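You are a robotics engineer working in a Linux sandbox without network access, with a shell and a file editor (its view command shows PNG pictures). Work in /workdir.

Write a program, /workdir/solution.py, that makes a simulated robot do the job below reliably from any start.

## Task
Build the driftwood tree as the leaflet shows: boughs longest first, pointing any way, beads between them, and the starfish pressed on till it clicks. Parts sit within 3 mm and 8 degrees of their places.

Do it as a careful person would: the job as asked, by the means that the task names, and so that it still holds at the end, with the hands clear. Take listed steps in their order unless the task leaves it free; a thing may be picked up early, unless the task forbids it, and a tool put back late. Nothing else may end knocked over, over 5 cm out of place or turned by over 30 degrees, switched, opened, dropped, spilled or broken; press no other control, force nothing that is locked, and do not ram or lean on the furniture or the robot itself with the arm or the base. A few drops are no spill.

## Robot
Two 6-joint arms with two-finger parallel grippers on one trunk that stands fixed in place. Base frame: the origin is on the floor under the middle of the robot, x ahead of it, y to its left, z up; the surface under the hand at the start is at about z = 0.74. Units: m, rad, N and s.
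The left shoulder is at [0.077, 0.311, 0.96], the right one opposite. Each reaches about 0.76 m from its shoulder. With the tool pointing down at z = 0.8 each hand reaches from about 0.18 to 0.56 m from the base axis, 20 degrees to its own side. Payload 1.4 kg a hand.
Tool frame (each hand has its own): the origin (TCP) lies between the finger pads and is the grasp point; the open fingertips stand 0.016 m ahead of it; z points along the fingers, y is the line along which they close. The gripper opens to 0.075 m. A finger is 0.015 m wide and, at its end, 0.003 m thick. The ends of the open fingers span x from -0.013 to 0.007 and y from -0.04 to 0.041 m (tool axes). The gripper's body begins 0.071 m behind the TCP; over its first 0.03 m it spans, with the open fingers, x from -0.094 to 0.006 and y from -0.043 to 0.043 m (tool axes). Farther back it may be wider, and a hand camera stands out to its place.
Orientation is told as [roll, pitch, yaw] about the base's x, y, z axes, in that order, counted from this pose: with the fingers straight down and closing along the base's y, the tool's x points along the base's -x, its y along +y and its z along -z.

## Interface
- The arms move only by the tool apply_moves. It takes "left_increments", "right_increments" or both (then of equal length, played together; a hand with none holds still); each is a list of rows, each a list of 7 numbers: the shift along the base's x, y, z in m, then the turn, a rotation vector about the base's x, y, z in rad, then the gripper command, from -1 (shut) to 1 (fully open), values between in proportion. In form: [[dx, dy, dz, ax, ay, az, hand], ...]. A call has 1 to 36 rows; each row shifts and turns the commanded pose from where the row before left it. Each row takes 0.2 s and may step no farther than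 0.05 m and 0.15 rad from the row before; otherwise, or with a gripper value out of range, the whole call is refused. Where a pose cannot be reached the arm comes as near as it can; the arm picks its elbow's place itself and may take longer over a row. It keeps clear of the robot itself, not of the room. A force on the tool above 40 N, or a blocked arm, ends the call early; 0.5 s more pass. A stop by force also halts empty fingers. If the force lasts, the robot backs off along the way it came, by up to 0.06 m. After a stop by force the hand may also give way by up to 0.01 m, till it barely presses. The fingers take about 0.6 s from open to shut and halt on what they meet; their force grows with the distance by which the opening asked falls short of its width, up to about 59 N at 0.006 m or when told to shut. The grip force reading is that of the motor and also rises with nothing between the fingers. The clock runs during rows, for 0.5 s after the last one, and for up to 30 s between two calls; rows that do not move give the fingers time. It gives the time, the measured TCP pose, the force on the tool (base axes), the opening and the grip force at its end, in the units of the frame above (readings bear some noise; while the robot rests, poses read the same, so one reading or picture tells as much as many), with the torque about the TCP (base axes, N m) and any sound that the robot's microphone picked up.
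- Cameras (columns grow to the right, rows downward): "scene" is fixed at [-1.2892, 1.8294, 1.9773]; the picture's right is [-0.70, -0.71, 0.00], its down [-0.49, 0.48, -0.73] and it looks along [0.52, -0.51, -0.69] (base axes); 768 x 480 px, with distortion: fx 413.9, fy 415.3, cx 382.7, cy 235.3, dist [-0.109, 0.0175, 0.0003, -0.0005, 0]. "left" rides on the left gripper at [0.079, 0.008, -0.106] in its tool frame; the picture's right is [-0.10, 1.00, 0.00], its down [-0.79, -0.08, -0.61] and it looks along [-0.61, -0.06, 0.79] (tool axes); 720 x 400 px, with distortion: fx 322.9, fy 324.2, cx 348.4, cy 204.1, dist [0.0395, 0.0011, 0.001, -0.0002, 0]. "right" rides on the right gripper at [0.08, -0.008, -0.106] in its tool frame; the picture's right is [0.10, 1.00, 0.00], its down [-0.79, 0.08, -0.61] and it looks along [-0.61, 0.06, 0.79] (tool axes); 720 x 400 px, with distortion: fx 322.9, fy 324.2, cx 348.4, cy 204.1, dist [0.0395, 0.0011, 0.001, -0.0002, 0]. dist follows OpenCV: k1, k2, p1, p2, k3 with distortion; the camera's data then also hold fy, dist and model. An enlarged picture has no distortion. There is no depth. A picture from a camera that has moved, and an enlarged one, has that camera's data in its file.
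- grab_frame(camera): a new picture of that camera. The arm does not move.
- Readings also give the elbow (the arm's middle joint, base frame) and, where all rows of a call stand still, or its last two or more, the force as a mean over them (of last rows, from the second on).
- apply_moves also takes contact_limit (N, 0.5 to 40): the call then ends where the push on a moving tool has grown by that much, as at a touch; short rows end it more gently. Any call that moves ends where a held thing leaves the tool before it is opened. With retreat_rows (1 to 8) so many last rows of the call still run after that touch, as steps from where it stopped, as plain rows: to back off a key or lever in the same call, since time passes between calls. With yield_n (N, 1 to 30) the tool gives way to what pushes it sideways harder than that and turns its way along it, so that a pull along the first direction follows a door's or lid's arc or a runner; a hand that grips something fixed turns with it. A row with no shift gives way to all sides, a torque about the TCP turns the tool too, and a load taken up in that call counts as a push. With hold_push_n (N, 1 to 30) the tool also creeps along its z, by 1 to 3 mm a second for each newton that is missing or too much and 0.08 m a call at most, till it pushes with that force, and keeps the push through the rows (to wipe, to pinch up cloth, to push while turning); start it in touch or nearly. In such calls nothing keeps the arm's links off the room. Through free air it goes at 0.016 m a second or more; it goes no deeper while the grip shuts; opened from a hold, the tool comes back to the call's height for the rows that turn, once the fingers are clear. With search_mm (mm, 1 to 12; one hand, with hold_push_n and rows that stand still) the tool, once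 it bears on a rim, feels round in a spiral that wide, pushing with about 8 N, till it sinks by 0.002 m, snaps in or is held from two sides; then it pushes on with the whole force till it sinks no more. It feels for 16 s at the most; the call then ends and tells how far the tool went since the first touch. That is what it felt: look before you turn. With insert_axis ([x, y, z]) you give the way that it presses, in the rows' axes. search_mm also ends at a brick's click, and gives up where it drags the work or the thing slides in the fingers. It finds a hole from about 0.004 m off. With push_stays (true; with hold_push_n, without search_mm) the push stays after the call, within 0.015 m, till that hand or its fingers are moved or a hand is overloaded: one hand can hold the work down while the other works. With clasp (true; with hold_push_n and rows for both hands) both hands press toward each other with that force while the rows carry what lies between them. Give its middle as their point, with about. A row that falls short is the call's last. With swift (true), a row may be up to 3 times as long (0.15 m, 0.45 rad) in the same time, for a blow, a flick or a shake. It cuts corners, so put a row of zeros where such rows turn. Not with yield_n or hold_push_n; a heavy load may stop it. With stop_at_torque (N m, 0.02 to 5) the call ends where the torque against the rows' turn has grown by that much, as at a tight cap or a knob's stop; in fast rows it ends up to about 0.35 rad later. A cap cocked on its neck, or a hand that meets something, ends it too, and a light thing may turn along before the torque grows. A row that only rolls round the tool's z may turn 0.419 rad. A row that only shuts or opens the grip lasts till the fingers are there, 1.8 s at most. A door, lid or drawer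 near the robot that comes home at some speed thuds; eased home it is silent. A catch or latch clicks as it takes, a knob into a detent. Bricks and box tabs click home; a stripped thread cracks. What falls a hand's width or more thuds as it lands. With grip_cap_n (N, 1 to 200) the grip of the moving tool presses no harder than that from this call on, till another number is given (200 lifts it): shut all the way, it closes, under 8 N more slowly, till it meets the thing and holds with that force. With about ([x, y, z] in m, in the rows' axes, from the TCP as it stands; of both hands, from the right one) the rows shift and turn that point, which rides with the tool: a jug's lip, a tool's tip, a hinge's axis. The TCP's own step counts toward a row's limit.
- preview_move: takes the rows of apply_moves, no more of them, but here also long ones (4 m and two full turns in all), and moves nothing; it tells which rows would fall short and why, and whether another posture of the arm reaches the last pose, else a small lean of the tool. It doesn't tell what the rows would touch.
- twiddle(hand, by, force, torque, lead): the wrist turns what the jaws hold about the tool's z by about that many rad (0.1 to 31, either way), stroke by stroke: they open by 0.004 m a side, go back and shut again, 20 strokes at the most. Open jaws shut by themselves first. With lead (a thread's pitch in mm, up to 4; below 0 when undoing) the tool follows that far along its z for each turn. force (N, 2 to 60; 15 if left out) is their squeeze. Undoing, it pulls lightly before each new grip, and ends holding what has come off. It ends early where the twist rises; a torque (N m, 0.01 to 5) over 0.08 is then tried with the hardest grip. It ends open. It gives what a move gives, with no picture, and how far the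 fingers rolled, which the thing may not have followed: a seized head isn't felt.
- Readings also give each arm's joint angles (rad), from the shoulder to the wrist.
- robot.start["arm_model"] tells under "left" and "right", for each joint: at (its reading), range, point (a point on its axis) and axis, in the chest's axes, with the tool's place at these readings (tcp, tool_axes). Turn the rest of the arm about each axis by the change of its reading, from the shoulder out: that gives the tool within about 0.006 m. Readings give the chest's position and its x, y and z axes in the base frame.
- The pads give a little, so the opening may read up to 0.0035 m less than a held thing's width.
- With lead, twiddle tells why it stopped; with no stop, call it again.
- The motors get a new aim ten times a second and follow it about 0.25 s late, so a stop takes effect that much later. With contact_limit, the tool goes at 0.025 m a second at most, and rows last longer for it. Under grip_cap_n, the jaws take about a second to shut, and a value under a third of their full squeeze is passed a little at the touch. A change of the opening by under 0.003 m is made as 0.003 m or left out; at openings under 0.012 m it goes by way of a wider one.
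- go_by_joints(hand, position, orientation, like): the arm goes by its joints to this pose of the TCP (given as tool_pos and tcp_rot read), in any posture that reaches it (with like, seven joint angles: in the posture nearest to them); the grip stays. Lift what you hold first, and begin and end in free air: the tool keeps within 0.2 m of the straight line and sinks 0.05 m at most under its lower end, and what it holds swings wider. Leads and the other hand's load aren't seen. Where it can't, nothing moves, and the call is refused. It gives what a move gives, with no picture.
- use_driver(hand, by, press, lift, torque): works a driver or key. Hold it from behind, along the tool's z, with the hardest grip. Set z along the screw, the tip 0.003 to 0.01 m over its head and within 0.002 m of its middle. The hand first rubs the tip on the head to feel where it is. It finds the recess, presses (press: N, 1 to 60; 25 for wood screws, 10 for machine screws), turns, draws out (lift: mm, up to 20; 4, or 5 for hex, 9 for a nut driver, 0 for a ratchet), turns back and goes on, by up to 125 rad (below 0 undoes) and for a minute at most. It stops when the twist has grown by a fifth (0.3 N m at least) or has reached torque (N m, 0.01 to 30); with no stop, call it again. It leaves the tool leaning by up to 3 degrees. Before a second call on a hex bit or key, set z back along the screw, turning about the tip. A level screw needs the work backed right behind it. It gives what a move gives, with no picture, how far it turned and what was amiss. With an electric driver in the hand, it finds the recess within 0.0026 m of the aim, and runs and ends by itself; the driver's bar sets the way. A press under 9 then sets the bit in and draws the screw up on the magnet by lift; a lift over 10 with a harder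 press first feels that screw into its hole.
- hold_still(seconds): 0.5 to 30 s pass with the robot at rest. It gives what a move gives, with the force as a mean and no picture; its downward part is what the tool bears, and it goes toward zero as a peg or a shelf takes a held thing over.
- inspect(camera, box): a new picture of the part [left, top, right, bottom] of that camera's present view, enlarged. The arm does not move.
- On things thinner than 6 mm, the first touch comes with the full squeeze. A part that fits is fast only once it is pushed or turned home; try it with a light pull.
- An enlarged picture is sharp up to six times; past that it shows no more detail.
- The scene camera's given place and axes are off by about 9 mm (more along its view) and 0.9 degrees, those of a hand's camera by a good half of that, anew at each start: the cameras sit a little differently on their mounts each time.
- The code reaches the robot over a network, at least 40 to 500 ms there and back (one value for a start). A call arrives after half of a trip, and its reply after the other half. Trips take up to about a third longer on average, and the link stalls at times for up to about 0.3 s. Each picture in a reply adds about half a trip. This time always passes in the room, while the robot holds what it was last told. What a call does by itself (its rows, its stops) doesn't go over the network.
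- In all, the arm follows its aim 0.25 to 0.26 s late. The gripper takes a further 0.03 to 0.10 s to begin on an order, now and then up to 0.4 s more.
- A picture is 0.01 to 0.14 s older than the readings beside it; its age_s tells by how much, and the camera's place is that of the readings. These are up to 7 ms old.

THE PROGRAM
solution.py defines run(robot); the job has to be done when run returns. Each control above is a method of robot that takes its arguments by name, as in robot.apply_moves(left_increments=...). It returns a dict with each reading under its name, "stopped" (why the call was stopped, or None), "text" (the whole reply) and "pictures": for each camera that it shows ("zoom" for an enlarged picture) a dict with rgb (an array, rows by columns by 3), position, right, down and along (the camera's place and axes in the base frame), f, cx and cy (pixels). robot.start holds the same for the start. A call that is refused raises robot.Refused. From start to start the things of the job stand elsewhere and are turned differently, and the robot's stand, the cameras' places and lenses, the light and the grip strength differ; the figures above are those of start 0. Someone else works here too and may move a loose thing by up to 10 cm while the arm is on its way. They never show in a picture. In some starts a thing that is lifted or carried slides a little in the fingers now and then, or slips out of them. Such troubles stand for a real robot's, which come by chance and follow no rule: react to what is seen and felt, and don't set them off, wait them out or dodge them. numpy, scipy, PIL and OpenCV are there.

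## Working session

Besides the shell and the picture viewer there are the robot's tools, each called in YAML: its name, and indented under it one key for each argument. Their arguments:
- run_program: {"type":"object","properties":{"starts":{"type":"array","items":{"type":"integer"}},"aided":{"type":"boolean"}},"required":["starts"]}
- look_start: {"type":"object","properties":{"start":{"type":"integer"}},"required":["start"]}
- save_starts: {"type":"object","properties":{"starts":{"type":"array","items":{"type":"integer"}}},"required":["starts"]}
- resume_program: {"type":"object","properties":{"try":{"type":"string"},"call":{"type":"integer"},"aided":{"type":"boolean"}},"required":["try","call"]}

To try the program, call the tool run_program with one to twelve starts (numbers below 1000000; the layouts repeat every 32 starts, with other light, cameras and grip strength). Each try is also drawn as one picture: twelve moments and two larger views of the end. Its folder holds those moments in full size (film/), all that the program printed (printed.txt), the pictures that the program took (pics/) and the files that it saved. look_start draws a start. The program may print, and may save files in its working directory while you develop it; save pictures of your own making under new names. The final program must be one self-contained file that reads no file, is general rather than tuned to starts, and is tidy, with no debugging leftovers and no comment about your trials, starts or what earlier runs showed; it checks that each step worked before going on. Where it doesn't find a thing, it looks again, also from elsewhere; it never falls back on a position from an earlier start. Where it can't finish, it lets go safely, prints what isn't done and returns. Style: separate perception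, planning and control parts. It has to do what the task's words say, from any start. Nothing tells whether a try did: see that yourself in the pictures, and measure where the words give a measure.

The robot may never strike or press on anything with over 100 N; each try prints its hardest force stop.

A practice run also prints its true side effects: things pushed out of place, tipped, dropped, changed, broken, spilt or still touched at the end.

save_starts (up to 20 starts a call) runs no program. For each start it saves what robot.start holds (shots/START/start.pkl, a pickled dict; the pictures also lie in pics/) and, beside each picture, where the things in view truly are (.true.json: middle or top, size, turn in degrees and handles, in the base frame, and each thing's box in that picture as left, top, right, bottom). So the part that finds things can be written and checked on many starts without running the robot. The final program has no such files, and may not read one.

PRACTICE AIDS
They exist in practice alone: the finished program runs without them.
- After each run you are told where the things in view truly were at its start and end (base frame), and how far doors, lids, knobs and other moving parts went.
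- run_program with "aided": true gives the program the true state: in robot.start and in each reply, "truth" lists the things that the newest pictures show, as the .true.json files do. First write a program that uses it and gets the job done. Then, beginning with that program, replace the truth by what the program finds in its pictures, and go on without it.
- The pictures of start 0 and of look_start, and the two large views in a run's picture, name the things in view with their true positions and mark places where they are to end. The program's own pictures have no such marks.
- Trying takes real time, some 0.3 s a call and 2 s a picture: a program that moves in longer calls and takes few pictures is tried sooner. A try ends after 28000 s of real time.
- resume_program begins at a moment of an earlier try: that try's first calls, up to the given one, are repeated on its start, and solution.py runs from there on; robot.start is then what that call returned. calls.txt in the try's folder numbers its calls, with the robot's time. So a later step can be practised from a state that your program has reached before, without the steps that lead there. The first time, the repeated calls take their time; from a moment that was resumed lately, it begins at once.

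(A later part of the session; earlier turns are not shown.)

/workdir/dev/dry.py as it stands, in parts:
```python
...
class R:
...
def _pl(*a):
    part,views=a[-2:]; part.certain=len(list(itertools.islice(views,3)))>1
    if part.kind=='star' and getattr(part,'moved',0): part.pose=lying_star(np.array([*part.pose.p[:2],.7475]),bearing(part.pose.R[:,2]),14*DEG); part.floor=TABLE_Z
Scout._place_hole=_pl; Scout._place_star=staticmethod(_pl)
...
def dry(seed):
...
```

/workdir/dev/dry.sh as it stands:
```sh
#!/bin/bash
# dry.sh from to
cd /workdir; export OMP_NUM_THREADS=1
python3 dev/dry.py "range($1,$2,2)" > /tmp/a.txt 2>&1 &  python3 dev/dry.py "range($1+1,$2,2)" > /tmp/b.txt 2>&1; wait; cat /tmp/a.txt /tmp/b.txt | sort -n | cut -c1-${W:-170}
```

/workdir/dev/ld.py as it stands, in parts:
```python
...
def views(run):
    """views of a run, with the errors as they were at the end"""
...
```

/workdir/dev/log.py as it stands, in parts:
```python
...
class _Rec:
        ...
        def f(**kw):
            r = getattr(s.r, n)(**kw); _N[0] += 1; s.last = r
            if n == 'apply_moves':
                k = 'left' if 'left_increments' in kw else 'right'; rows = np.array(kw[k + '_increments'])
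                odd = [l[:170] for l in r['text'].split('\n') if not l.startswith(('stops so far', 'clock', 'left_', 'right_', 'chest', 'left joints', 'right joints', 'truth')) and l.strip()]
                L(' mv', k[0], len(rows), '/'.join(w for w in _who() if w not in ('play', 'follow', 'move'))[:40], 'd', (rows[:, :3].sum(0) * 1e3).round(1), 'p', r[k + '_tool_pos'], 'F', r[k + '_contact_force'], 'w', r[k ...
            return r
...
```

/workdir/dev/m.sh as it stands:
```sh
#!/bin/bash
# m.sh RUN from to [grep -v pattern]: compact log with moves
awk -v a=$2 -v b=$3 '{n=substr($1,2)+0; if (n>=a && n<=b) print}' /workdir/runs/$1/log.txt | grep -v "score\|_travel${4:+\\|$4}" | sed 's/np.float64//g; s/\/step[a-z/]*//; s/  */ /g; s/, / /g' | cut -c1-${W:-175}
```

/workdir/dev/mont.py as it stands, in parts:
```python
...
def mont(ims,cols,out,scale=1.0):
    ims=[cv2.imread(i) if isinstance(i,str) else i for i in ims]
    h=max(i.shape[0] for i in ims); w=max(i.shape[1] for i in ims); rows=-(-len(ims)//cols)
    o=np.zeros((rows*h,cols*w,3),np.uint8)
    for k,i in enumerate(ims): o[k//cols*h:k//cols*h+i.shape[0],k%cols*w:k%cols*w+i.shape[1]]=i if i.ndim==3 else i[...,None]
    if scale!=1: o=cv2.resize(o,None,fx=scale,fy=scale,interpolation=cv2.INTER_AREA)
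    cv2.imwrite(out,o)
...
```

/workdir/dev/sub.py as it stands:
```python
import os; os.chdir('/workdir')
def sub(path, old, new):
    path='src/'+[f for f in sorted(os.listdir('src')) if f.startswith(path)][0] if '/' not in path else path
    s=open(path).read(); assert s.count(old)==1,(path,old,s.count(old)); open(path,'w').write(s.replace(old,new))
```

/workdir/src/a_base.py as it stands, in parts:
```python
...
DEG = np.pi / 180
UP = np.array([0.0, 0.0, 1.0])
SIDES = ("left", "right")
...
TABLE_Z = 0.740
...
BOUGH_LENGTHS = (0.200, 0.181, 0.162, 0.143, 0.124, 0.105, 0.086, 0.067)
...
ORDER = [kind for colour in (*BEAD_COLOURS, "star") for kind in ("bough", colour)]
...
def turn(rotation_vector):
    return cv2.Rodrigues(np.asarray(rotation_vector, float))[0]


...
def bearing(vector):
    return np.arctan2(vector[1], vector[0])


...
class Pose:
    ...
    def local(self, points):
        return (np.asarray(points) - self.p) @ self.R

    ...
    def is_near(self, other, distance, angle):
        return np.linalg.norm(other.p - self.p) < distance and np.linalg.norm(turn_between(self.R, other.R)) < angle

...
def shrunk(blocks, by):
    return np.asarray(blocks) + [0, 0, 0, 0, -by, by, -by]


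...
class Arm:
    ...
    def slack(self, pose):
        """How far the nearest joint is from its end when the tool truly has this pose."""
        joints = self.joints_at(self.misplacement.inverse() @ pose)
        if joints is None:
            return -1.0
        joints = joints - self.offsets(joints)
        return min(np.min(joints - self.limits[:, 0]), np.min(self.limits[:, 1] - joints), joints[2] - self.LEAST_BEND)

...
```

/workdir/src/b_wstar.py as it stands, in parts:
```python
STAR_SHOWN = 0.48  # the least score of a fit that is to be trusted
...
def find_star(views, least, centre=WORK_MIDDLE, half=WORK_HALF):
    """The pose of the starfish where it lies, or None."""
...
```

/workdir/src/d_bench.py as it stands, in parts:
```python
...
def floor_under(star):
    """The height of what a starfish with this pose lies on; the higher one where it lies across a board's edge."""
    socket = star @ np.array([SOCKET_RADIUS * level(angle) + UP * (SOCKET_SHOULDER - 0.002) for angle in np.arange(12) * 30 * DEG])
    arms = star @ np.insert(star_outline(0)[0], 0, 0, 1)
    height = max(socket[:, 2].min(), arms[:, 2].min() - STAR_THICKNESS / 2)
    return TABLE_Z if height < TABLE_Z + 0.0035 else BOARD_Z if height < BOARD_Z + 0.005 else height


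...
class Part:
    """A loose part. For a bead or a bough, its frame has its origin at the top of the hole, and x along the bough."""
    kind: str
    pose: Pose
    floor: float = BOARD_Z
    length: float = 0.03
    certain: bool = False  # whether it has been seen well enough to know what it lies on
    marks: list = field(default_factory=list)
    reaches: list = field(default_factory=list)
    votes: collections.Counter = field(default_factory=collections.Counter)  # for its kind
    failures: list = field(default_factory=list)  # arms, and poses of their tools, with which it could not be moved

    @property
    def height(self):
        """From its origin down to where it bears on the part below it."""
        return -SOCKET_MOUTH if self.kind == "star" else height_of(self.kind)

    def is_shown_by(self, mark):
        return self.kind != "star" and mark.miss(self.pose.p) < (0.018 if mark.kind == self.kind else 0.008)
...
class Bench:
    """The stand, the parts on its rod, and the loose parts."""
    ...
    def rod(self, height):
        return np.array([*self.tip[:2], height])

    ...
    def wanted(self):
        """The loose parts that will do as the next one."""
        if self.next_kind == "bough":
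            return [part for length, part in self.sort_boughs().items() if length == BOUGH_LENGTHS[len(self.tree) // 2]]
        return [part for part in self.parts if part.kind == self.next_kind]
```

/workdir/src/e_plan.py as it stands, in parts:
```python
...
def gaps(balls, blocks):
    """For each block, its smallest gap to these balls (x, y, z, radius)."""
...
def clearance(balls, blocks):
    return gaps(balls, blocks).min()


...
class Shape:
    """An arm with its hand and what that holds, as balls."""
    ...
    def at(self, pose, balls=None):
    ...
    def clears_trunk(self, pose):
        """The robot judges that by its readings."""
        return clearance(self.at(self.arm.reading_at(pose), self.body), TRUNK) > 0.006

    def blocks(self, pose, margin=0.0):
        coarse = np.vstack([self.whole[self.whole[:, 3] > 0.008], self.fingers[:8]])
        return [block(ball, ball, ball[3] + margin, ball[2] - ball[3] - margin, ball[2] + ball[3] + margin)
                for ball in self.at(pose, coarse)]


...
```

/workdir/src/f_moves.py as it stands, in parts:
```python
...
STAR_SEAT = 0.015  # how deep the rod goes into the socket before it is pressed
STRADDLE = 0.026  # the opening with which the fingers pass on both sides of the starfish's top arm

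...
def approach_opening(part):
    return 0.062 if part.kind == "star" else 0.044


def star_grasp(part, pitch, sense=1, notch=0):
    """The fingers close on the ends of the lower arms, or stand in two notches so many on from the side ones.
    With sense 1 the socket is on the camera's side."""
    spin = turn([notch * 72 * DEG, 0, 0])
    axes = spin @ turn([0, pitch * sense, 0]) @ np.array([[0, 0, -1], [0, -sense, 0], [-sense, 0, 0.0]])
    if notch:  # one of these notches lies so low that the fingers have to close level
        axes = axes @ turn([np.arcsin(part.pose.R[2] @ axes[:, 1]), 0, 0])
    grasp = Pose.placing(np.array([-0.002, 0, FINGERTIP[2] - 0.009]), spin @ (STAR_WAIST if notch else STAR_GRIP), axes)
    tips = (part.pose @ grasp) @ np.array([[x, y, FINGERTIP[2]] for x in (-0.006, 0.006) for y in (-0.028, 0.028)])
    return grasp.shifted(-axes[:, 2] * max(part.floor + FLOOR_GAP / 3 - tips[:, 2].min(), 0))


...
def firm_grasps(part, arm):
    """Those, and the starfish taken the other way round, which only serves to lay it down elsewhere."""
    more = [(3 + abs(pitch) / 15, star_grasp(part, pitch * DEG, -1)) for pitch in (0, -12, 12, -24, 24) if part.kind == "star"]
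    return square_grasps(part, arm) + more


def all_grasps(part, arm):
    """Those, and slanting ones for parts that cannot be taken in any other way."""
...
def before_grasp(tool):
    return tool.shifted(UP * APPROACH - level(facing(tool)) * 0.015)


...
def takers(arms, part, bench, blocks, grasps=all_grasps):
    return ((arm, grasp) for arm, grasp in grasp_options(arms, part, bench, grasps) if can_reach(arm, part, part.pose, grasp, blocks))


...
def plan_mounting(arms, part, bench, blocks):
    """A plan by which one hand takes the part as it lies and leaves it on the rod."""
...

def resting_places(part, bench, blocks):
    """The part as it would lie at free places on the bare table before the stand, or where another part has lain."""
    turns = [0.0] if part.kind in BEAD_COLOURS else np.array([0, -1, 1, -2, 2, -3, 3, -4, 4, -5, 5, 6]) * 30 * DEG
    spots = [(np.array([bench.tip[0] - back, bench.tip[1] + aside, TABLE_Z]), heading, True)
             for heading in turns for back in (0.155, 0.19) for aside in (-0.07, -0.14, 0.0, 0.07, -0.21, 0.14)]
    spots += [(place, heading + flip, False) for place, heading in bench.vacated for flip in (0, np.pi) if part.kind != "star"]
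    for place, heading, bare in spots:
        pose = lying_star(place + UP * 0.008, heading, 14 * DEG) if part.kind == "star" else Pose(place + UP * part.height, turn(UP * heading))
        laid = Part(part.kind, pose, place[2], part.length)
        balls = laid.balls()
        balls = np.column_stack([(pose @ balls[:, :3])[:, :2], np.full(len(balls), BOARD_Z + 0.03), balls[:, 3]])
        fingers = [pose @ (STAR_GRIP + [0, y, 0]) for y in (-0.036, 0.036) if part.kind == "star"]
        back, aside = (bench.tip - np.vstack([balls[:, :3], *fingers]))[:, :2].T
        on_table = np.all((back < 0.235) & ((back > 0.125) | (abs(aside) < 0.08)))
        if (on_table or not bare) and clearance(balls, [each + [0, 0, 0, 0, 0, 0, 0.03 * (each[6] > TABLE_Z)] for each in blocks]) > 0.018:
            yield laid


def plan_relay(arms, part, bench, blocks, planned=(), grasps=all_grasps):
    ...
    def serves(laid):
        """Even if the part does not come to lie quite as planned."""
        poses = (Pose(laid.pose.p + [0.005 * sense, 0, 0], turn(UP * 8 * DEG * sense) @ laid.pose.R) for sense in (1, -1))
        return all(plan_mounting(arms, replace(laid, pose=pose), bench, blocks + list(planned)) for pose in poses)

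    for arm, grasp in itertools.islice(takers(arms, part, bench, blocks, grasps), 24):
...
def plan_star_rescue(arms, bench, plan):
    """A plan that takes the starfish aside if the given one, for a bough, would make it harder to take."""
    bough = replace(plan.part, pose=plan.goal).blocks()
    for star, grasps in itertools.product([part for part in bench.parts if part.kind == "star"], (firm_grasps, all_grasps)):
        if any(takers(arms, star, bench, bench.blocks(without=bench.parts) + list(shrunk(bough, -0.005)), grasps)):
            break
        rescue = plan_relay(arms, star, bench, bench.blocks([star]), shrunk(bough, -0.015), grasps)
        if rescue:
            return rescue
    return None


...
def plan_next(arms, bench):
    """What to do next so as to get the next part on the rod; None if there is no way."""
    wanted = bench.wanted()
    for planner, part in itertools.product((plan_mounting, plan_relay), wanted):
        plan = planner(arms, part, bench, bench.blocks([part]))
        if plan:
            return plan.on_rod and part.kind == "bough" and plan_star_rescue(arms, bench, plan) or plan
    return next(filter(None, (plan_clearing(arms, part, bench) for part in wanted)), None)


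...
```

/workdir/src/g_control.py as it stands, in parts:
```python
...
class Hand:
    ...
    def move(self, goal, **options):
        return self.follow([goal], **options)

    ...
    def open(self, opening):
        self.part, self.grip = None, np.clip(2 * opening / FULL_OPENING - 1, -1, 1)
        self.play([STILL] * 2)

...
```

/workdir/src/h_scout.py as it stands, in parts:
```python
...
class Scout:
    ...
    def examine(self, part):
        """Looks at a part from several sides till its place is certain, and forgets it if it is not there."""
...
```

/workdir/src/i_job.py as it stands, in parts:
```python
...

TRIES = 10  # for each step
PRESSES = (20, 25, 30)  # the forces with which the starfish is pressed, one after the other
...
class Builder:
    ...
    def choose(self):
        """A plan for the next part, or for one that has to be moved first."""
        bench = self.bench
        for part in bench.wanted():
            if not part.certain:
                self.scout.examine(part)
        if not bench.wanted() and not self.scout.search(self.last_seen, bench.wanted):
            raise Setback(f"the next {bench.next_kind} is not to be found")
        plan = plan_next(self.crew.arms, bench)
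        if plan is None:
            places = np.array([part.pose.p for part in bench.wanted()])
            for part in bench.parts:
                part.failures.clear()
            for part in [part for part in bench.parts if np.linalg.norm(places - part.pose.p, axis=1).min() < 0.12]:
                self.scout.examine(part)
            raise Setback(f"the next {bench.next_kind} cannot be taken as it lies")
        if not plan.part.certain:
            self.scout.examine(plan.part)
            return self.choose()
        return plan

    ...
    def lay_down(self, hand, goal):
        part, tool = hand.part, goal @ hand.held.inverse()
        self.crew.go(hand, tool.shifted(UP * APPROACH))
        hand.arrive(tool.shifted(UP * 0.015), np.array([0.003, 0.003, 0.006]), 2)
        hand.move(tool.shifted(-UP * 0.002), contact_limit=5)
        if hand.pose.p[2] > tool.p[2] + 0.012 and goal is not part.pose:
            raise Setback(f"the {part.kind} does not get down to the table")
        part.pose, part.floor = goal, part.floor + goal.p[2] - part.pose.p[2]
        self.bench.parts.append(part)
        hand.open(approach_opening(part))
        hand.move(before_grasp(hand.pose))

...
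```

```bash
cd /workdir && W=150 dev/m.sh 045_start80 553 581 | grep -v " mv .*reach" | head -40; cat > dev/t58.py <<'E'
exec(open('/workdir/dev/ld.py').read())
def L(*a): pass
V=views('045_start80')
vs=[v for v in V if 553<v.call<=560 and '_place_star' in v.who]; print([(v.n,v.call,v.side) for v in vs])
pose=find_star(vs,STAR_SHOWN,np.array([.388,-.034,.753]),(.07,.07)); print(pose.p,pose.R.round(2),floor_under(pose))
arms=[[v for v in V if v.side==s][-1].arm for s in SIDES]
for a in arms: a.wrist_in_tool=a.tool.local(a.wrist)
b=Bench(); b.tip=np.array([.508,.145,.985])
for k,y in zip(range(15),[47,0,-19,0,-22,0,-23,0,159,0,-18,0,-16,0,161]):
    p=Part(ORDER[k],None,length=BOUGH_LENGTHS[k//2] if k%2==0 else .03); p.pose=Pose(b.rod(b.seat+p.height),turn(UP*y*DEG)); b.tree.append(p)
st=Part('star',pose,floor_under(pose)); b.parts=[st]; B=b.blocks([st])
for arm in arms:
  for c,g in firm_grasps(st,arm):
    sh=Shape(arm,.064); o=[]
    for t in (pose@g,before_grasp(pose@g)):
        o.append('sl %.0f body %.0f(%d) fing %.1f(%d) trunk %d'%(arm.slack(t)/DEG,clearance(sh.at(t,sh.body),B)*1e3,gaps(sh.at(t,sh.body),B).argmin(),clearance(sh.at(t,sh.fingers),B)*1e3,gaps(sh.at(t,sh.fingers),B).argmin(),sh.clears_trunk(t)))
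    print(arm.side,'%.1f'%c,g.p.round(4),*o)
mont([np.ascontiguousarray(v.rgb[...,::-1]) for v in vs+[v for v in V if 566<v.call<=572]],3,.6)
E
python3 dev/t58.py 2>&1 | tail -28; cat dev/mont.py
```

```text
[553] pic 140 l look_at/stack_reaches/let_go
[553] stack 15 -5.2
[553] truth ('bough' [0.509 0.145 0.958] 161.0 0)
[556] pic 141 r look_at/look_down_on/_place_star
[558] pic 142 r look_at/look_down_on/_place_star
[560] pic 143 r look_at/look_down_on/_place_star
[560] plan 15 star 0.030 [ 0.3881 -0.034 0.7536] left False [ 0.0064 -0.007 0.0048]
[561] mv l 2 open/take/carry_out d [0. 0. 0.] p [0.2855 0.385 1.0345] F [-1.0 -0.6 -0.1] w 0.0618 0.0
[564] pic 144 l look_at/look_down_on/take
[564] refit 0.62 miss 0.7
[566] pic 145 l take/carry_out
[566] refit 0.65 miss 1.6
[567] mv l 11 arrive/take d [ 15.1 -1.5 -33.1] p [0.4001 -0.0552 0.7929] F [1.5 -2.3 -0.5] w 0.0618 0.0
[568] mv l 4 arrive/take d [ 0.4 2.8 -0.2] p [0.401 -0.051 0.7919] F [0.1 -0.6 0.6] w 0.0618 0.0
[569] mv l 10 arrive/take d [ -0.4 -1.7 -26.4] p [0.4012 -0.0527 0.7692] F [-0.4 0.0 1.8] w 0.0618 0.4
[570] mv l 5 arrive/take d [-0.6 0.1 -3.7] p [0.401 -0.0529 0.7689] F [-0.8 0.9 3.9] w 0.0618 0.2
[571] mv l 4 arrive/take d [-0.4 0.2 -3.4] p [0.401 -0.053 0.7688] F [-0.6 0.1 4.8] w 0.0618 0.1
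[572] mv l 2 close_on/take/carry_out d [0. 0. 0.] p [0.4061 -0.0582 0.7705] F [1.6 -0.5 2.2] w 0.0165 0.7 stopped in row 1 (left hand): the held thing
[573] mv l 2 open/take/carry_out d [0. 0. 0.] p [0.4074 -0.0567 0.7717] F [-0.1 -0.4 0.3] w 0.0624 0.1
[573] SETBACK the fingers have no good grip on the star
[574] mv l 14 free_hands d [-0.1 0.6 60.3] p [0.4063 -0.0554 0.8263] F [0.5 -0.3 -0.3] w 0.0624 0.0
[577] pic 146 r look_at/look_down_on/_place_star
[579] pic 147 r look_at/look_down_on/_place_star
[581] pic 148 r look_at/look_down_on/_place_star
[581] plan 15 star 0.030 [ 0.3854 -0.0273 0.7533] left True [ 0.011 0. -0.028]
left 3.0 [ 0.0182  0.     -0.024 ] sl -37 body 56(3) fing -1.4(3) trunk 1 sl -38 body 87(0) fing 58.6(3) trunk 1
left 3.8 [ 0.0187  0.     -0.0279] sl -43 body 40(3) fing -1.7(3) trunk 1 sl -44 body 75(0) fing 58.3(3) trunk 1
left 3.8 [ 0.0181  0.     -0.0201] sl -33 body 61(3) fing -1.5(3) trunk 1 sl -33 body 103(0) fing 58.5(3) trunk 1
left 4.6 [ 0.0179  0.     -0.0318] sl -52 body 20(3) fing -2.4(3) trunk 1 sl -53 body 70(0) fing 57.6(3) trunk 1
left 4.6 [ 0.0173  0.     -0.0161] sl -30 body 59(3) fing -2.0(3) trunk 1 sl -57 body 119(3) fing 58.0(3) trunk 1
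right 0.3 [ 0.0185  0.     -0.028 ] sl 43 body 61(3) fing -1.4(3) trunk 1 sl 41 body 90(0) fing 58.6(3) trunk 1
right 0.3 [ 0.0183  0.     -0.0254] sl 47 body 56(3) fing -1.4(3) trunk 1 sl 45 body 104(0) fing 58.6(3) trunk 1
right 0.8 [ 0.0184  0.     -0.0228] sl 51 body 46(3) fing -1.6(3) trunk 1 sl 49 body 106(3) fing 58.4(3) trunk 1
right 0.8 [ 0.0188  0.     -0.0307] sl 39 body 61(3) fing -1.6(3) trunk 1 sl 37 body 76(0) fing 58.4(3) trunk 1
right 1.3 [ 0.0185  0.     -0.0334] sl 36 body 58(0) fing -2.0(3) trunk 1 sl 33 body 64(0) fing 58.0(3) trunk 1
right 1.9 [ 0.0177  0.     -0.0361] sl 32 body 52(3) fing -2.6(3) trunk 1 sl 29 body 53(0) fing 57.4(3) trunk 1
right 3.0 [ 0.0182  0.     -0.024 ] sl 26 body 56(3) fing -1.4(3) trunk 1 sl 24 body 87(0) fing 58.6(3) trunk 1
right 3.8 [ 0.0187  0.     -0.0279] sl 32 body 40(3) fing -1.7(3) trunk 1 sl 29 body 75(0) fing 58.3(3) trunk 1
right 3.8 [ 0.0181  0.     -0.0201] sl 20 body 61(3) fing -1.5(3) trunk 1 sl 18 body 103(0) fing 58.5(3) trunk 1
right 4.6 [ 0.0179  0.     -0.0318] sl 38 body 20(3) fing -2.4(3) trunk 1 sl 35 body 70(0) fing 57.6(3) trunk 1
right 4.6 [ 0.0173  0.     -0.0161] sl 13 body 59(3) fing -2.0(3) trunk 1 sl 10 body 119(3) fing 58.0(3) trunk 1
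Traceback (most recent call last):
  File "/workdir/dev/t58.py", line 18, in <module>
    mont([np.ascontiguousarray(v.rgb[...,::-1]) for v in vs+[v for v in V if 566<v.call<=572]],3,.6)
    ~~~~^^^^^^^^^^^^^^^^^^^^^^^^^^^^^^^^^^^^^^^^^^^^^^^^^^^^^^^^^^^^^^^^^^^^^^^^^^^^^^^^^^^^^^^^^^^^
  File "/workdir/dev/mont.py", line 8, in mont
    cv2.imwrite(out,o)
    ~~~~~~~~~~~^^^^^^^
cv2.error: OpenCV(4.12.0) :-1: error: (-5:Bad argument) in function 'imwrite'
> Overload resolution failed:
>  - Expected 'filename' to be a str or path-like object
>  - Expected 'filename' to be a str or path-like object

import sys,cv2,numpy as np
def mont(ims,cols,out,scale=1.0):
    ims=[cv2.imread(i) if isinstance(i,str) else i for i in ims]
    h=max(i.shape[0] for i in ims); w=max(i.shape[1] for i in ims); rows=-(-len(ims)//cols)
    o=np.zeros((rows*h,cols*w,3),np.uint8)
    for k,i in enumerate(ims): o[k//cols*h:k//cols*h+i.shape[0],k%cols*w:k%cols*w+i.shape[1]]=i if i.ndim==3 else i[...,None]
    if scale!=1: o=cv2.resize(o,None,fx=scale,fy=scale,interpolation=cv2.INTER_AREA)
    cv2.imwrite(out,o)
if __name__=='__main__': mont(sys.argv[3:],int(sys.argv[1]),'/workdir/pics/a.png',float(sys.argv[2]))
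```

```bash
cd /workdir && sed -i 's#v.call<=572\]\],3,.6)#v.call<=572]],3,"/workdir/pics/a.png",.6)#; s#566<v.call#562<v.call#' dev/t58.py && python3 dev/t58.py 2>&1 | head -11 | cut -c1-120; for s in 43 75 78 80 83 41 42 34; do grep "plan [0-9]* star" runs/045_start$s/log.txt | sed 's/.*\(left\|right\)/\1/' | tr '\n' ' '; echo; done
```

```text
[(141, 556, 'right'), (142, 558, 'right'), (143, 560, 'right')]
[ 0.3879 -0.0341  0.7538] [[-0.39 -0.53  0.75]
 [-0.38 -0.65 -0.66]
 [ 0.84 -0.54  0.06]] 0.74
left 0.3 [ 0.0185  0.     -0.028 ] sl 22 body 61(3) fing -1.4(3) trunk 1 sl 21 body 94(0) fing 58.6(3) trunk 1
left 0.3 [ 0.0183  0.     -0.0254] sl -8 body 56(3) fing -1.4(3) trunk 1 sl 3 body 108(0) fing 58.6(3) trunk 1
left 0.8 [ 0.0184  0.     -0.0228] sl -57 body 46(3) fing -1.6(3) trunk 1 sl -57 body 106(3) fing 58.4(3) trunk 1
left 0.8 [ 0.0188  0.     -0.0307] sl 40 body 61(3) fing -1.6(3) trunk 1 sl 36 body 80(0) fing 58.4(3) trunk 1
left 1.3 [ 0.0185  0.     -0.0334] sl 51 body 58(0) fing -2.0(3) trunk 1 sl 51 body 67(0) fing 58.0(3) trunk 1
left 1.9 [ 0.0177  0.     -0.0361] sl 50 body 55(3) fing -2.6(3) trunk 1 sl 49 body 55(0) fing 57.4(3) trunk 1
left 3.0 [ 0.0182  0.     -0.024 ] sl -37 body 56(3) fing -1.4(3) trunk 1 sl -38 body 87(0) fing 58.6(3) trunk 1
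left False [ 0.0137 -0.0129  0.0055] left False [ 0.0072  0.     -0.027 ] left True [ 0.008  0.    -0.028] left True [ 0.007  0.    -0.028] 
left False [ 0.0093  0.     -0.028 ] left True [ 0.007  0.    -0.028] 
right True [ 0.007  0.    -0.028] 
left False [ 0.0064 -0.007   0.0048] left True [ 0.011  0.    -0.028] 
left False [ 0.0147  0.     -0.026 ] left True [ 0.007  0.    -0.028] 
left True [ 0.0096  0.     -0.028 ] left True [ 0.0078  0.     -0.028 ] 
right True [ 0.0089  0.     -0.028 ] 
right False [ 0.0062  0.     -0.0299] right False [ 0.0094  0.     -0.0293] right False [ 0.0096  0.     -0.0294] right False [ 0.0093  0.     -0.0293] right False [ 0.0097  0.     -0.0294] right True [ 0.0091  0.     -0.0293] right True [ 0.0079  0.     -0.028 ] 
```

View /workdir/pics/a.png

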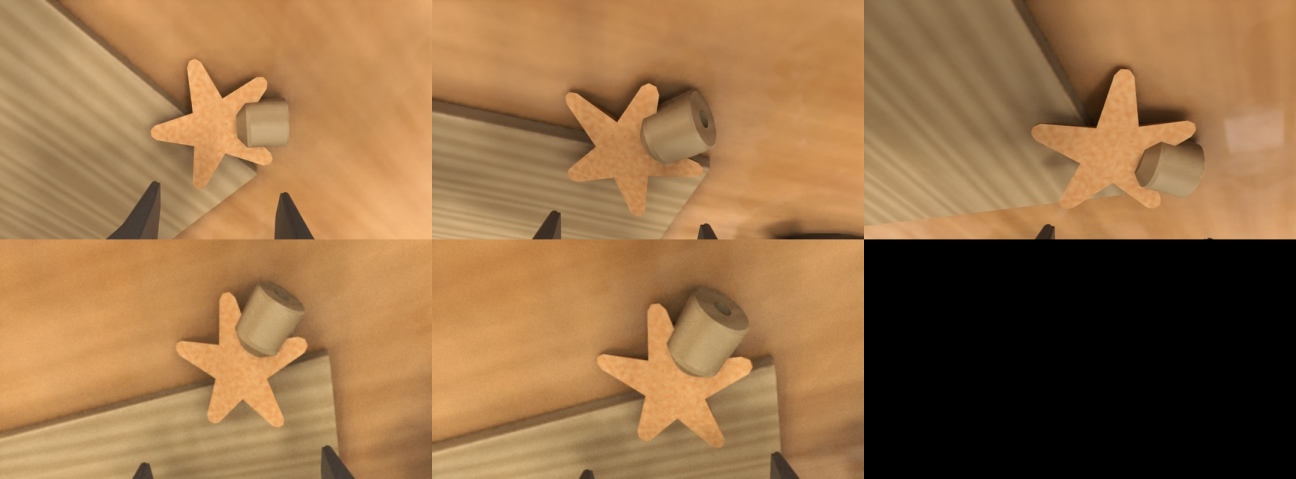

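```bash
cd /workdir && python3 - <<'E'
exec(open('/workdir/dev/sub.py').read())
sub('f_','''    if notch:  # one of these notches lies so low that the fingers have to close level
        axes = axes @ turn([np.arcsin(part.pose.R[2] @ axes[:, 1]), 0, 0])
''','''    slope, steepest = np.arcsin(part.pose.R[2] @ axes[:, 1]), 0.0 if notch else STAR_SLOPE
    axes = axes @ turn([slope - np.clip(slope, -steepest, steepest), 0, 0])
''')
sub('f_','''STRADDLE = 0.026''','''STAR_SLOPE = 14 * DEG  # the steepest line along which the fingers close on the starfish, for the lower one must clear the table
STRADDLE = 0.026''')
sub('f_','''def resting_places(part, bench, blocks):''','''def strays(part):
    """The part as it might lie if it is not quite where it is thought to be."""
    roll = 5 * DEG if part.kind == "star" else 0.0
    return [replace(part, pose=Pose(part.pose.p + [0.005 * sense, 0, 0], turn(UP * 8 * DEG * sense) @ part.pose.R @ turn(UP * roll * sense)))
            for sense in (1, -1)]


def resting_places(part, bench, blocks):''')
sub('f_','''    """The part as it would lie at free places on the bare table before the stand, or where another part has lain."""''',
'''    """The part as it would lie at free places, new to it, on the bare table before the stand or where a bough has lain."""''')
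sub('f_','''        if (on_table or not bare) and clearance(balls, [each + [0, 0, 0, 0, 0, 0, 0.03 * (each[6] > TABLE_Z)] for each in blocks]) > 0.018:
''','''        is_new = not any(pose.is_near(rest, 0.025, 25 * DEG) for rest in part.rests)
        if (on_table or not bare) and is_new and clearance(balls, raised) > 0.018:
''')
sub('f_','''    for place, heading, bare in spots:
''','''    raised = [each + [0, 0, 0, 0, 0, 0, 0.03 * (each[6] > TABLE_Z)] for each in blocks]
    for place, heading, bare in spots:
''')
sub('f_','''        """Even if the part does not come to lie quite as planned."""
        poses = (Pose(laid.pose.p + [0.005 * sense, 0, 0], turn(UP * 8 * DEG * sense) @ laid.pose.R) for sense in (1, -1))
        return all(plan_mounting(arms, replace(laid, pose=pose), bench, blocks + list(planned)) for pose in poses)
''','''        return all(plan_mounting(arms, stray, bench, blocks + list(planned)) for stray in strays(laid))
''')
sub('f_','''    for star, grasps in itertools.product([part for part in bench.parts if part.kind == "star"], (firm_grasps, all_grasps)):
        if any(takers(arms, star, bench, bench.blocks(without=bench.parts) + list(shrunk(bough, -0.005)), grasps)):
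            break
''','''    blocks = bench.blocks(without=bench.parts) + list(shrunk(bough, -0.005))
    stars = [part for part in bench.parts if part.kind == "star" and len(part.rests) < 3]
    for star, grasps in itertools.product(stars, (firm_grasps, all_grasps)):
        if all(any(takers(arms, stray, bench, blocks, grasps)) for stray in ([star] if star.rests else strays(star))):
            break
''')
sub('d_','''    failures: list''','''    rests: list = field(default_factory=list)  # the poses in which it has been laid down
    failures: list''')
sub('i_','''        self.bench.parts.append(part)
        hand.open(approach_opening(part))
        hand.move(before_grasp(hand.pose))''','''        part.rests.append(goal)
        self.bench.parts.append(part)
        hand.open(approach_opening(part))
        hand.move(before_grasp(hand.pose))''')
sub('i_','''        for part in bench.wanted():
            if not part.certain:
                self.scout.examine(part)
''','''        for part in bench.wanted() + [part for part in bench.parts if part.kind == "star" != bench.next_kind]:
            if not part.certain:
                self.scout.examine(part)
''')
sub('i_','TRIES = 10','TRIES = 14')
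E
sed -i "s#part.pose=lying_star(np.array(\[\*part.pose.p\[:2\],.7475\]),bearing(part.pose.R\[:,2\]),14\*DEG); #part.pose=lying_star(np.array([*part.pose.p[:2],.7475])+[*rnd.normal(0,.003,2),0],bearing(part.pose.R[:,2]),14*DEG); part.pose=Pose(part.pose.p,part.pose.R@turn(UP*rnd.choice([-10,10])*DEG)); part.moved=0; #" dev/dry.py; grep -c "part.moved=0" dev/dry.py; python3 dev/t58.py 2>&1 | sed -n 5,10p | cut -c1-120; (time timeout 560 dev/dry.sh 0 20) 2>&1 | tail -24
```

```text
1
left 0.3 [ 0.0107 -0.0036 -0.028 ] sl 35 body 83(3) fing 2.3(3) trunk 1 sl 32 body 119(0) fing 62.3(3) trunk 1
left 0.3 [ 0.0106 -0.0035 -0.0265] sl 17 body 78(3) fing 2.2(3) trunk 1 sl 18 body 131(0) fing 62.2(3) trunk 1
left 0.8 [ 0.011  -0.0037 -0.0249] sl -57 body 67(3) fing 2.2(3) trunk 1 sl -3 body 127(3) fing 62.2(3) trunk 1
left 0.8 [ 0.0112 -0.0039 -0.0296] sl 49 body 83(3) fing 2.3(3) trunk 1 sl 45 body 107(0) fing 62.3(3) trunk 1
left 1.3 [ 0.0114 -0.0042 -0.0313] sl 61 body 80(3) fing 2.2(3) trunk 1 sl 58 body 97(0) fing 62.2(3) trunk 1
left 1.9 [ 0.0113 -0.0045 -0.0332] sl 70 body 66(3) fing 1.8(3) trunk 1 sl 69 body 89(0) fing 61.8(3) trunk 1
0 OK 34 33s (relay star@15) lean0
1 OK 34 36s (relay star@15)*2 lean0
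2 OK 34 30s (relay star@15) lean0
3 OK 34 35s (relay star@15) lean0
4 OK 34 32s lean0
5 OK 34 32s (relay star@6) lean0
6 OK 34 30s lean0
7 OK 34 31s lean2
8 OK 34 34s lean0
9 OK 34 35s lean0
10 OK 34 34s (relay bough@8) lean0
11 OK 34 41s (relay star@0) lean0
12 OK 34 32s (relay star@15)*2 lean0 span15r:40
13 OK 34 37s lean0
14 OK 34 38s (relay star@15) lean0
15 OK 34 33s lean0
16 OK 34 35s (relay bough@8) (relay bough@14) noview:look_down:take lean0
17 OK 34 30s lean0
18 OK 34 29s lean0
19 OK 34 31s (relay star@0) lean0

real	5m40.534s
user	11m3.266s
sys	0m0.212s
```

```bash
cd /workdir && python3 - <<'E'
exec(open('/workdir/dev/sub.py').read())
sub('i_','''        for part in bench.wanted() + [part for part in bench.parts if part.kind == "star" != bench.next_kind]:
            if not part.certain:
                self.scout.examine(part)
''','''        wanted = bench.wanted()
        for part in [part for part in bench.parts if not part.certain and (part in wanted or part.kind == "star")]:
            self.scout.examine(part)
''')
E
dev/dry.sh 20 84 > /tmp/dry1.txt 2>&1; grep -c OK /tmp/dry1.txt; grep "FAIL\|!\|\*[3-9]\|ROT\|Error" /tmp/dry1.txt
```

```text
Still running in the background as job /tmp/bash_jobs.1000/b80263e2391d (pid 11675).
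```

```bash
cat /tmp/bash_jobs.1000/b80263e2391d/stdout
```

```text
61
35 FAIL 30 50s <star [ 0.01 -0.08]> !15 r cannot be taken as it lies*14
71 OK 34 43s <bough [0.07 0.19]> (relay star@15 ROT) lean0
78 FAIL 28 33s <bough [0.08 0.08]> !14 h cannot be taken as it lies*14
81 FAIL 28 34s <bough [0.17 0.19]> !14 h cannot be taken as it lies*14
```

```bash
cd /workdir && cat dev/moved.py; cat > dev/t59.py <<'E'
import sys; sys.argv=['x','[]']
exec(open('/workdir/dev/dry.py').read().split("if __name__")[0])
TRIES=3
for seed in (78,81,35):
    bl=dry(seed); b=bl.bench; part=b.wanted()[0]; B=b.blocks([part]); print('tip',b.tip,'part',part.pose.p,bearing(part.pose.R[:,2 if part.kind=='star' else 0])/DEG,[round(bearing(p.pose.R[:,0])/DEG) for p in b.tree[::2]])
    pickle.dump((bl.crew.arms,b.tip,b.tree,b.parts),open(f'/workdir/dev/f{seed}.pkl','wb')) if 0 else 0
    R_=[]
    for arm in bl.crew.arms:
        for c,g in all_grasps(part,arm):
            sh=Shape(arm,approach_opening(part)+.002); t=part.pose@g; T=(t,before_grasp(t))
            sl=min(arm.slack(x) for x in T)/DEG; bd=np.min([gaps(sh.at(x,sh.body),B) for x in T],0); fg=gaps(sh.at(t,sh.fingers),B)
            R_.append((min(sl-3,bd.min()*1e3-6,fg.min()*1e3+.5),arm.side,'c%.1f'%c,g.p.round(3),'sl %.0f body %.0f(%d) fing %.1f(%d)'%(sl,bd.min()*1e3,bd.argmin(),fg.min()*1e3,fg.argmin())))
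    for r in sorted(R_,key=lambda r:-r[0])[:5]: print('  ',*r[1:])
    print('  places',len(list(resting_places(part,b,B))))
E
python3 dev/t59.py 2>&1 | tail -30
```

```text
import pickle,glob,sys,numpy as np
exec(open('/workdir/dev/ld.py').read())
for f in sorted(glob.glob('/workdir/runs/%s*/log.pkl'%(sys.argv[1] if len(sys.argv)>1 else ''))):
    try: d=pickle.load(open(f,'rb'))
    except Exception as e: continue
    if not isinstance(d,dict): continue
    last={}; o=[]
    for i,v in enumerate(d.get('views',[])):
        T=v.get('truth') or []
        names=[t['name'] for t in T]
        for t in T:
            k=(t['name'],tuple(np.round(t['size'],3))) ; c=np.array(t['centre'])
            if c[2]>.765 and 'stand' not in t['name']: continue
            L_=last.setdefault(k,[])
            if not any(np.linalg.norm(c-p)<.008 for p in L_):
                L_.append(c)
                lim={'teal':3,'gree':2,'whit':2}.get(t['name'][:4],1)
                if len(L_)>lim: o.append('%s@%d/%s'%(t['name'][:12],i,v.get('call')))
    print(f.split('/')[3],len(d.get('views',[])),*o[:4])
78 FAIL 28 28s <bough [0.08 0.08]> !14 h cannot be taken as it lies*3
tip [0.503 0.057 0.985] part [0.5826 0.1398 0.762 ] -12.183939596213236 [39, -29, -29, 39, 39, -29, 39]
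   left c8.0 [-0.007  0.003  0.008] sl 49 body -3(39) fing -10.4(33)
   left c8.0 [-0.003  0.004  0.008] sl 17 body -6(39) fing -9.4(33)
   left c0.7 [-0.01  -0.     0.004] sl 62 body -16(39) fing -11.4(33)
   left c8.0 [-0.003 -0.004  0.008] sl 9 body -17(39) fing -13.0(33)
   left c1.5 [-0.006 -0.     0.005] sl 36 body -19(39) fing -10.8(33)
  places 130
81 FAIL 28 31s <bough [0.17 0.19]> !14 h cannot be taken as it lies*3
tip [0.449  0.0645 0.985 ] part [0.6217 0.2573 0.762 ] -14.5776035197365 [43, -31, -31, 43, 43, -31, 43]
   left c0.7 [-0.01  -0.     0.004] sl 55 body 5(6) fing 13.7(3)
   left c0.2 [-0.009 -0.     0.004] sl 49 body -4(6) fing 7.7(6)
   left c8.0 [-0.007 -0.003  0.008] sl 44 body -8(6) fing 4.9(6)
   left c0.8 [-0.007 -0.     0.005] sl 40 body -15(6) fing -0.2(6)
   left c8.0 [-0.007  0.003  0.008] sl 35 body -21(6) fing -4.9(6)
  places 156
35 FAIL 30 34s <star [ 0.01 -0.08]> !15 r cannot be taken as it lies*3
tip [0.4465 0.0895 0.985 ] part [0.4548 0.0095 0.759 ] 179.49810253778284 [45, -29, -29, 45, 45, -29, -29, -29]
   left c9.6 [ 0.008 -0.009  0.008] sl 30 body 15(15) fing -17.0(4)
   left c8.8 [ 0.008 -0.007  0.006] sl 22 body -0(13) fing -18.4(4)
   right c9.6 [0.009 0.005 0.007] sl 5 body -14(17) fing -21.1(4)
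   left c3.8 [ 0.006  0.    -0.023] sl 55 body -17(17) fing -19.5(11)
   left c8.8 [0.009 0.006 0.008] sl 22 body -17(17) fing -21.1(4)
  places 122
```

```bash
cd /workdir && for r in runs/03[0167]_start* runs/04[35]_start*; do awk -v r=$(basename $r) '/plan [0-9]+ /{ if (f) {print r, "was", last, "now", $0; f=0}; last=$0 } /is not where it was/{f=1} /\] tip/{tip=$0}' $r/log.txt | sed 's/plan//g; s/\(True\|False\) \[[^]]*\]//g; s/  */ /g' | cut -c1-170; done
```

```text
030_start2 was [516] 15 star 0.030 [ 0.4418 -0.1307 0.7532] right now [525] 15 star 0.030 [ 0.4401 -0.1314 0.7548] right 
030_start9 was [464] 11 white 0.030 [0.3605 0.3658 0.76 ] left now [511] 11 white 0.030 [0.3604 0.3661 0.76 ] left 
030_start9 was [511] 11 white 0.030 [0.3604 0.3661 0.76 ] left now [547] 11 white 0.030 [0.4208 0.4789 0.76 ] left 
030_start9 was [547] 11 white 0.030 [0.4208 0.4789 0.76 ] left now [1064] 11 white 0.030 [0.4201 0.4798 0.76 ] left 
030_start9 was [1064] 11 white 0.030 [0.4201 0.4798 0.76 ] left now [1103] 11 white 0.030 [0.4206 0.4798 0.76 ] left 
030_start9 was [1103] 11 white 0.030 [0.4206 0.4798 0.76 ] left now [1116] 11 white 0.030 [0.4207 0.479 0.76 ] left 
030_start9 was [1116] 11 white 0.030 [0.4207 0.479 0.76 ] left now [1220] 11 white 0.030 [0.4208 0.4793 0.76 ] left 
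030_start9 was [1220] 11 white 0.030 [0.4208 0.4793 0.76 ] left now [1784] 11 white 0.030 [0.421 0.4791 0.76 ] left 
030_start9 was [1784] 11 white 0.030 [0.421 0.4791 0.76 ] left now [2070] 11 white 0.030 [0.4202 0.4797 0.76 ] left 
030_start9 was [2070] 11 white 0.030 [0.4202 0.4797 0.76 ] left now [2083] 11 white 0.030 [0.4206 0.4792 0.76 ] left 
036_start38 was [207] 4 bough 0.162 [0.5375 0.353 0.762 ] left now [230] 4 bough 0.162 [0.5149 0.3329 0.762 ] left 
036_start74 was [421] 11 white 0.030 [0.4554 0.301 0.76 ] left now [434] 11 white 0.030 [0.49 0.4173 0.76 ] left 
037_start67 was [387] 10 bough 0.105 [0.5222 0.3959 0.762 ] left now [400] 10 bough 0.105 [0.5315 0.4255 0.762 ] left 
037_start67 was [666] 15 star 0.030 [0.4881 0.2187 0.7668] left now [675] 15 star 0.030 [0.4824 0.2219 0.7681] left 
043_start43 was [97] 1 teal 0.030 [ 0.3334 -0.085 0.76 ] left now [112] 1 teal 0.030 [0.3229 0.468 0.76 ] left 
043_start47 was [240] 6 bough 0.143 [ 0.5177 -0.1231 0.762 ] right now [261] 6 bough 0.143 [ 0.4929 -0.1062 0.762 ] right 
043_start67 was [339] 9 green 0.030 [ 0.4015 -0.0756 0.76 ] left now [361] 9 green 0.030 [ 0.4059 -0.1322 0.76 ] left 
```

```bash
cd /workdir && grep -H "left the tool" runs/03[0167]_start*/log.txt runs/04[35]_start*/log.txt | sed 's/runs.//; s/.log.txt//; s/ d \[.*\] w/ w/; s/stopped in row/row/; s/(.*//' | cut -c1-110; grep -H "slipped" runs/03[0167]_start*/log.txt runs/04[35]_start*/log.txt | sed 's/runs.//; s/.log.txt//' | cut -c1-100; W=170 dev/m.sh 045_start41 527 540 | grep -v " pic "; sed -n '/^\[620\]/,/^\[627\]/p' runs/045_start34/log.txt | grep -v " pic " | cut -c1-170
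```

```text
030_start2:[576]  mv r 13 lower/thread w 0.0211 13.6 row 13 
030_start2:[580]  mv l 21 _travel/reach/gauge w 0.0441 0.0 row 7 
036_start43:[558]  mv l 14 take/carry_out w 0.005 0.1 row 11 
037_start39:[538]  mv r 14 take/carry_out w 0.0 29.4 row 8 
037_start45:[568]  mv l 36 _travel/reach/go w 0.0 4.4 heard: thud row 29 
037_start67:[636]  mv l 17 _travel/reach/gauge w 0.0439 0.1 heard: thud row 14 
045_start34:[626]  mv r 36 _travel/reach/go w 0.0109 0.1 row 10 
045_start41:[538]  mv l 14 take/carry_out w 0.0248 0.1 row 10 
045_start80:[572]  mv l 2 close_on/take/carry_out/step w 0.0165 0.7 row 1 
030_start2:[580] SETBACK the star has slipped out of the right hand
036_start43:[558] SETBACK the star has slipped out of the left hand
037_start39:[538] SETBACK the star has slipped out of the right hand
037_start45:[568] SETBACK the star has slipped out of the left hand
037_start67:[636] SETBACK the star has slipped out of the right hand
045_start34:[627] SETBACK the star has slipped out of the right hand
045_start41:[539] SETBACK the star has slipped out of the left hand
[527] plan 15 star 0.030 [0.3349 0.0637 0.7476] left True [ 0.0096 0. -0.028 ]
[528] mv l 2 open/take/carry_out d [0. 0. 0.] p [0.2751 0.0594 0.8299] F [-0.3 0.4 -0.5] w 0.0618 0.0
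[530] refit 0.65 miss 1.5
[532] refit 0.67 miss 1.2
[533] mv l 11 arrive/take d [-10.9 -11.8 -34.6] p [0.3477 0.0724 0.787] F [-0.5 0.1 0.3] w 0.0618 0.0
[534] mv l 9 arrive/take d [ -0.5 0.6 -23.8] p [0.3469 0.0735 0.7661] F [-0.9 -0.1 1.7] w 0.0618 0.1
[535] mv l 4 arrive/take d [ 0.3 -0.5 -2.9] p [0.3478 0.0741 0.7655] F [-2.1 0.1 6.7] w 0.0618 0.2
[536] mv l 4 arrive/take d [-0.6 -1.1 -2.3] p [0.3477 0.0739 0.7652] F [-1.5 0.8 7.0] w 0.0618 0.2
[537] mv l 2 close_on/take/carry_out d [0. 0. 0.] p [0.3475 0.0738 0.763] F [-2.2 1.6 4.9] w 0.0422 14.2
[538] mv l 14 take/carry_out d [ 0.4 0.5 60. ] p [0.3464 0.0727 0.8054] F [1.6 -2.3 -1.4] w 0.0248 0.1 stopped in row 10 (left hand): the held thing left the tool; the co
[539] SETBACK the star has slipped out of the left hand
[540] mv l 2 open/let_go/free_hands d [0. 0. 0.] p [0.4459 0.1659 1.043] F [-0.8 0.4 1.0] w 0.0622 0.1
[620]  mv r 12 arrive/take d [ 14.4  -0.6 -38.4] p [0.3261, -0.0759, 0.7843] F [-0.5, 0.5, 0.7] w 0.0622 0.1
[621]  mv r 9 arrive/take d [  0.2   0.8 -23.3] p [0.3277, -0.075, 0.7633] F [-0.1, -0.6, 2.9] w 0.0622 0.2
[622]  mv r 4 arrive/take d [-1.4 -0.1 -2.3] p [0.3273, -0.0741, 0.7632] F [-0.6, 0.0, 3.8] w 0.0622 0.0
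[623]  mv r 4 arrive/take d [-1.  -1.  -2.2] p [0.3276, -0.0745, 0.763] F [-0.3, -0.2, 4.2] w 0.0622 0.0
[624]  mv r 2 close_on/take/carry_out/step d [0. 0. 0.] p [0.3278, -0.0757, 0.7612] F [-0.6, 0.7, 3.0] w 0.0424 14.2
[625]  mv r 14 take/carry_out d [ 0.4 -0.4 59.8] p [0.323, -0.0788, 0.8111] F [-0.2, 0.4, -0.5] w 0.0424 14.4
[626]  mv r 36 _travel/reach/go d [124.9  64.8 238.9] p [0.3615, -0.0433, 0.8516] F [0.1, 0.3, -0.1] w 0.0109 0.1 stopped in row 10 (right hand): the held thing left the 
[626] SETBACK the right arm was stopped on its way
[627]  mv r 17 _travel/reach/go d [-33.3 -32.3 -30.5] p [0.3276, -0.0756, 0.8216] F [-0.3, -1.0, 0.5] w 0.0 15.8
```

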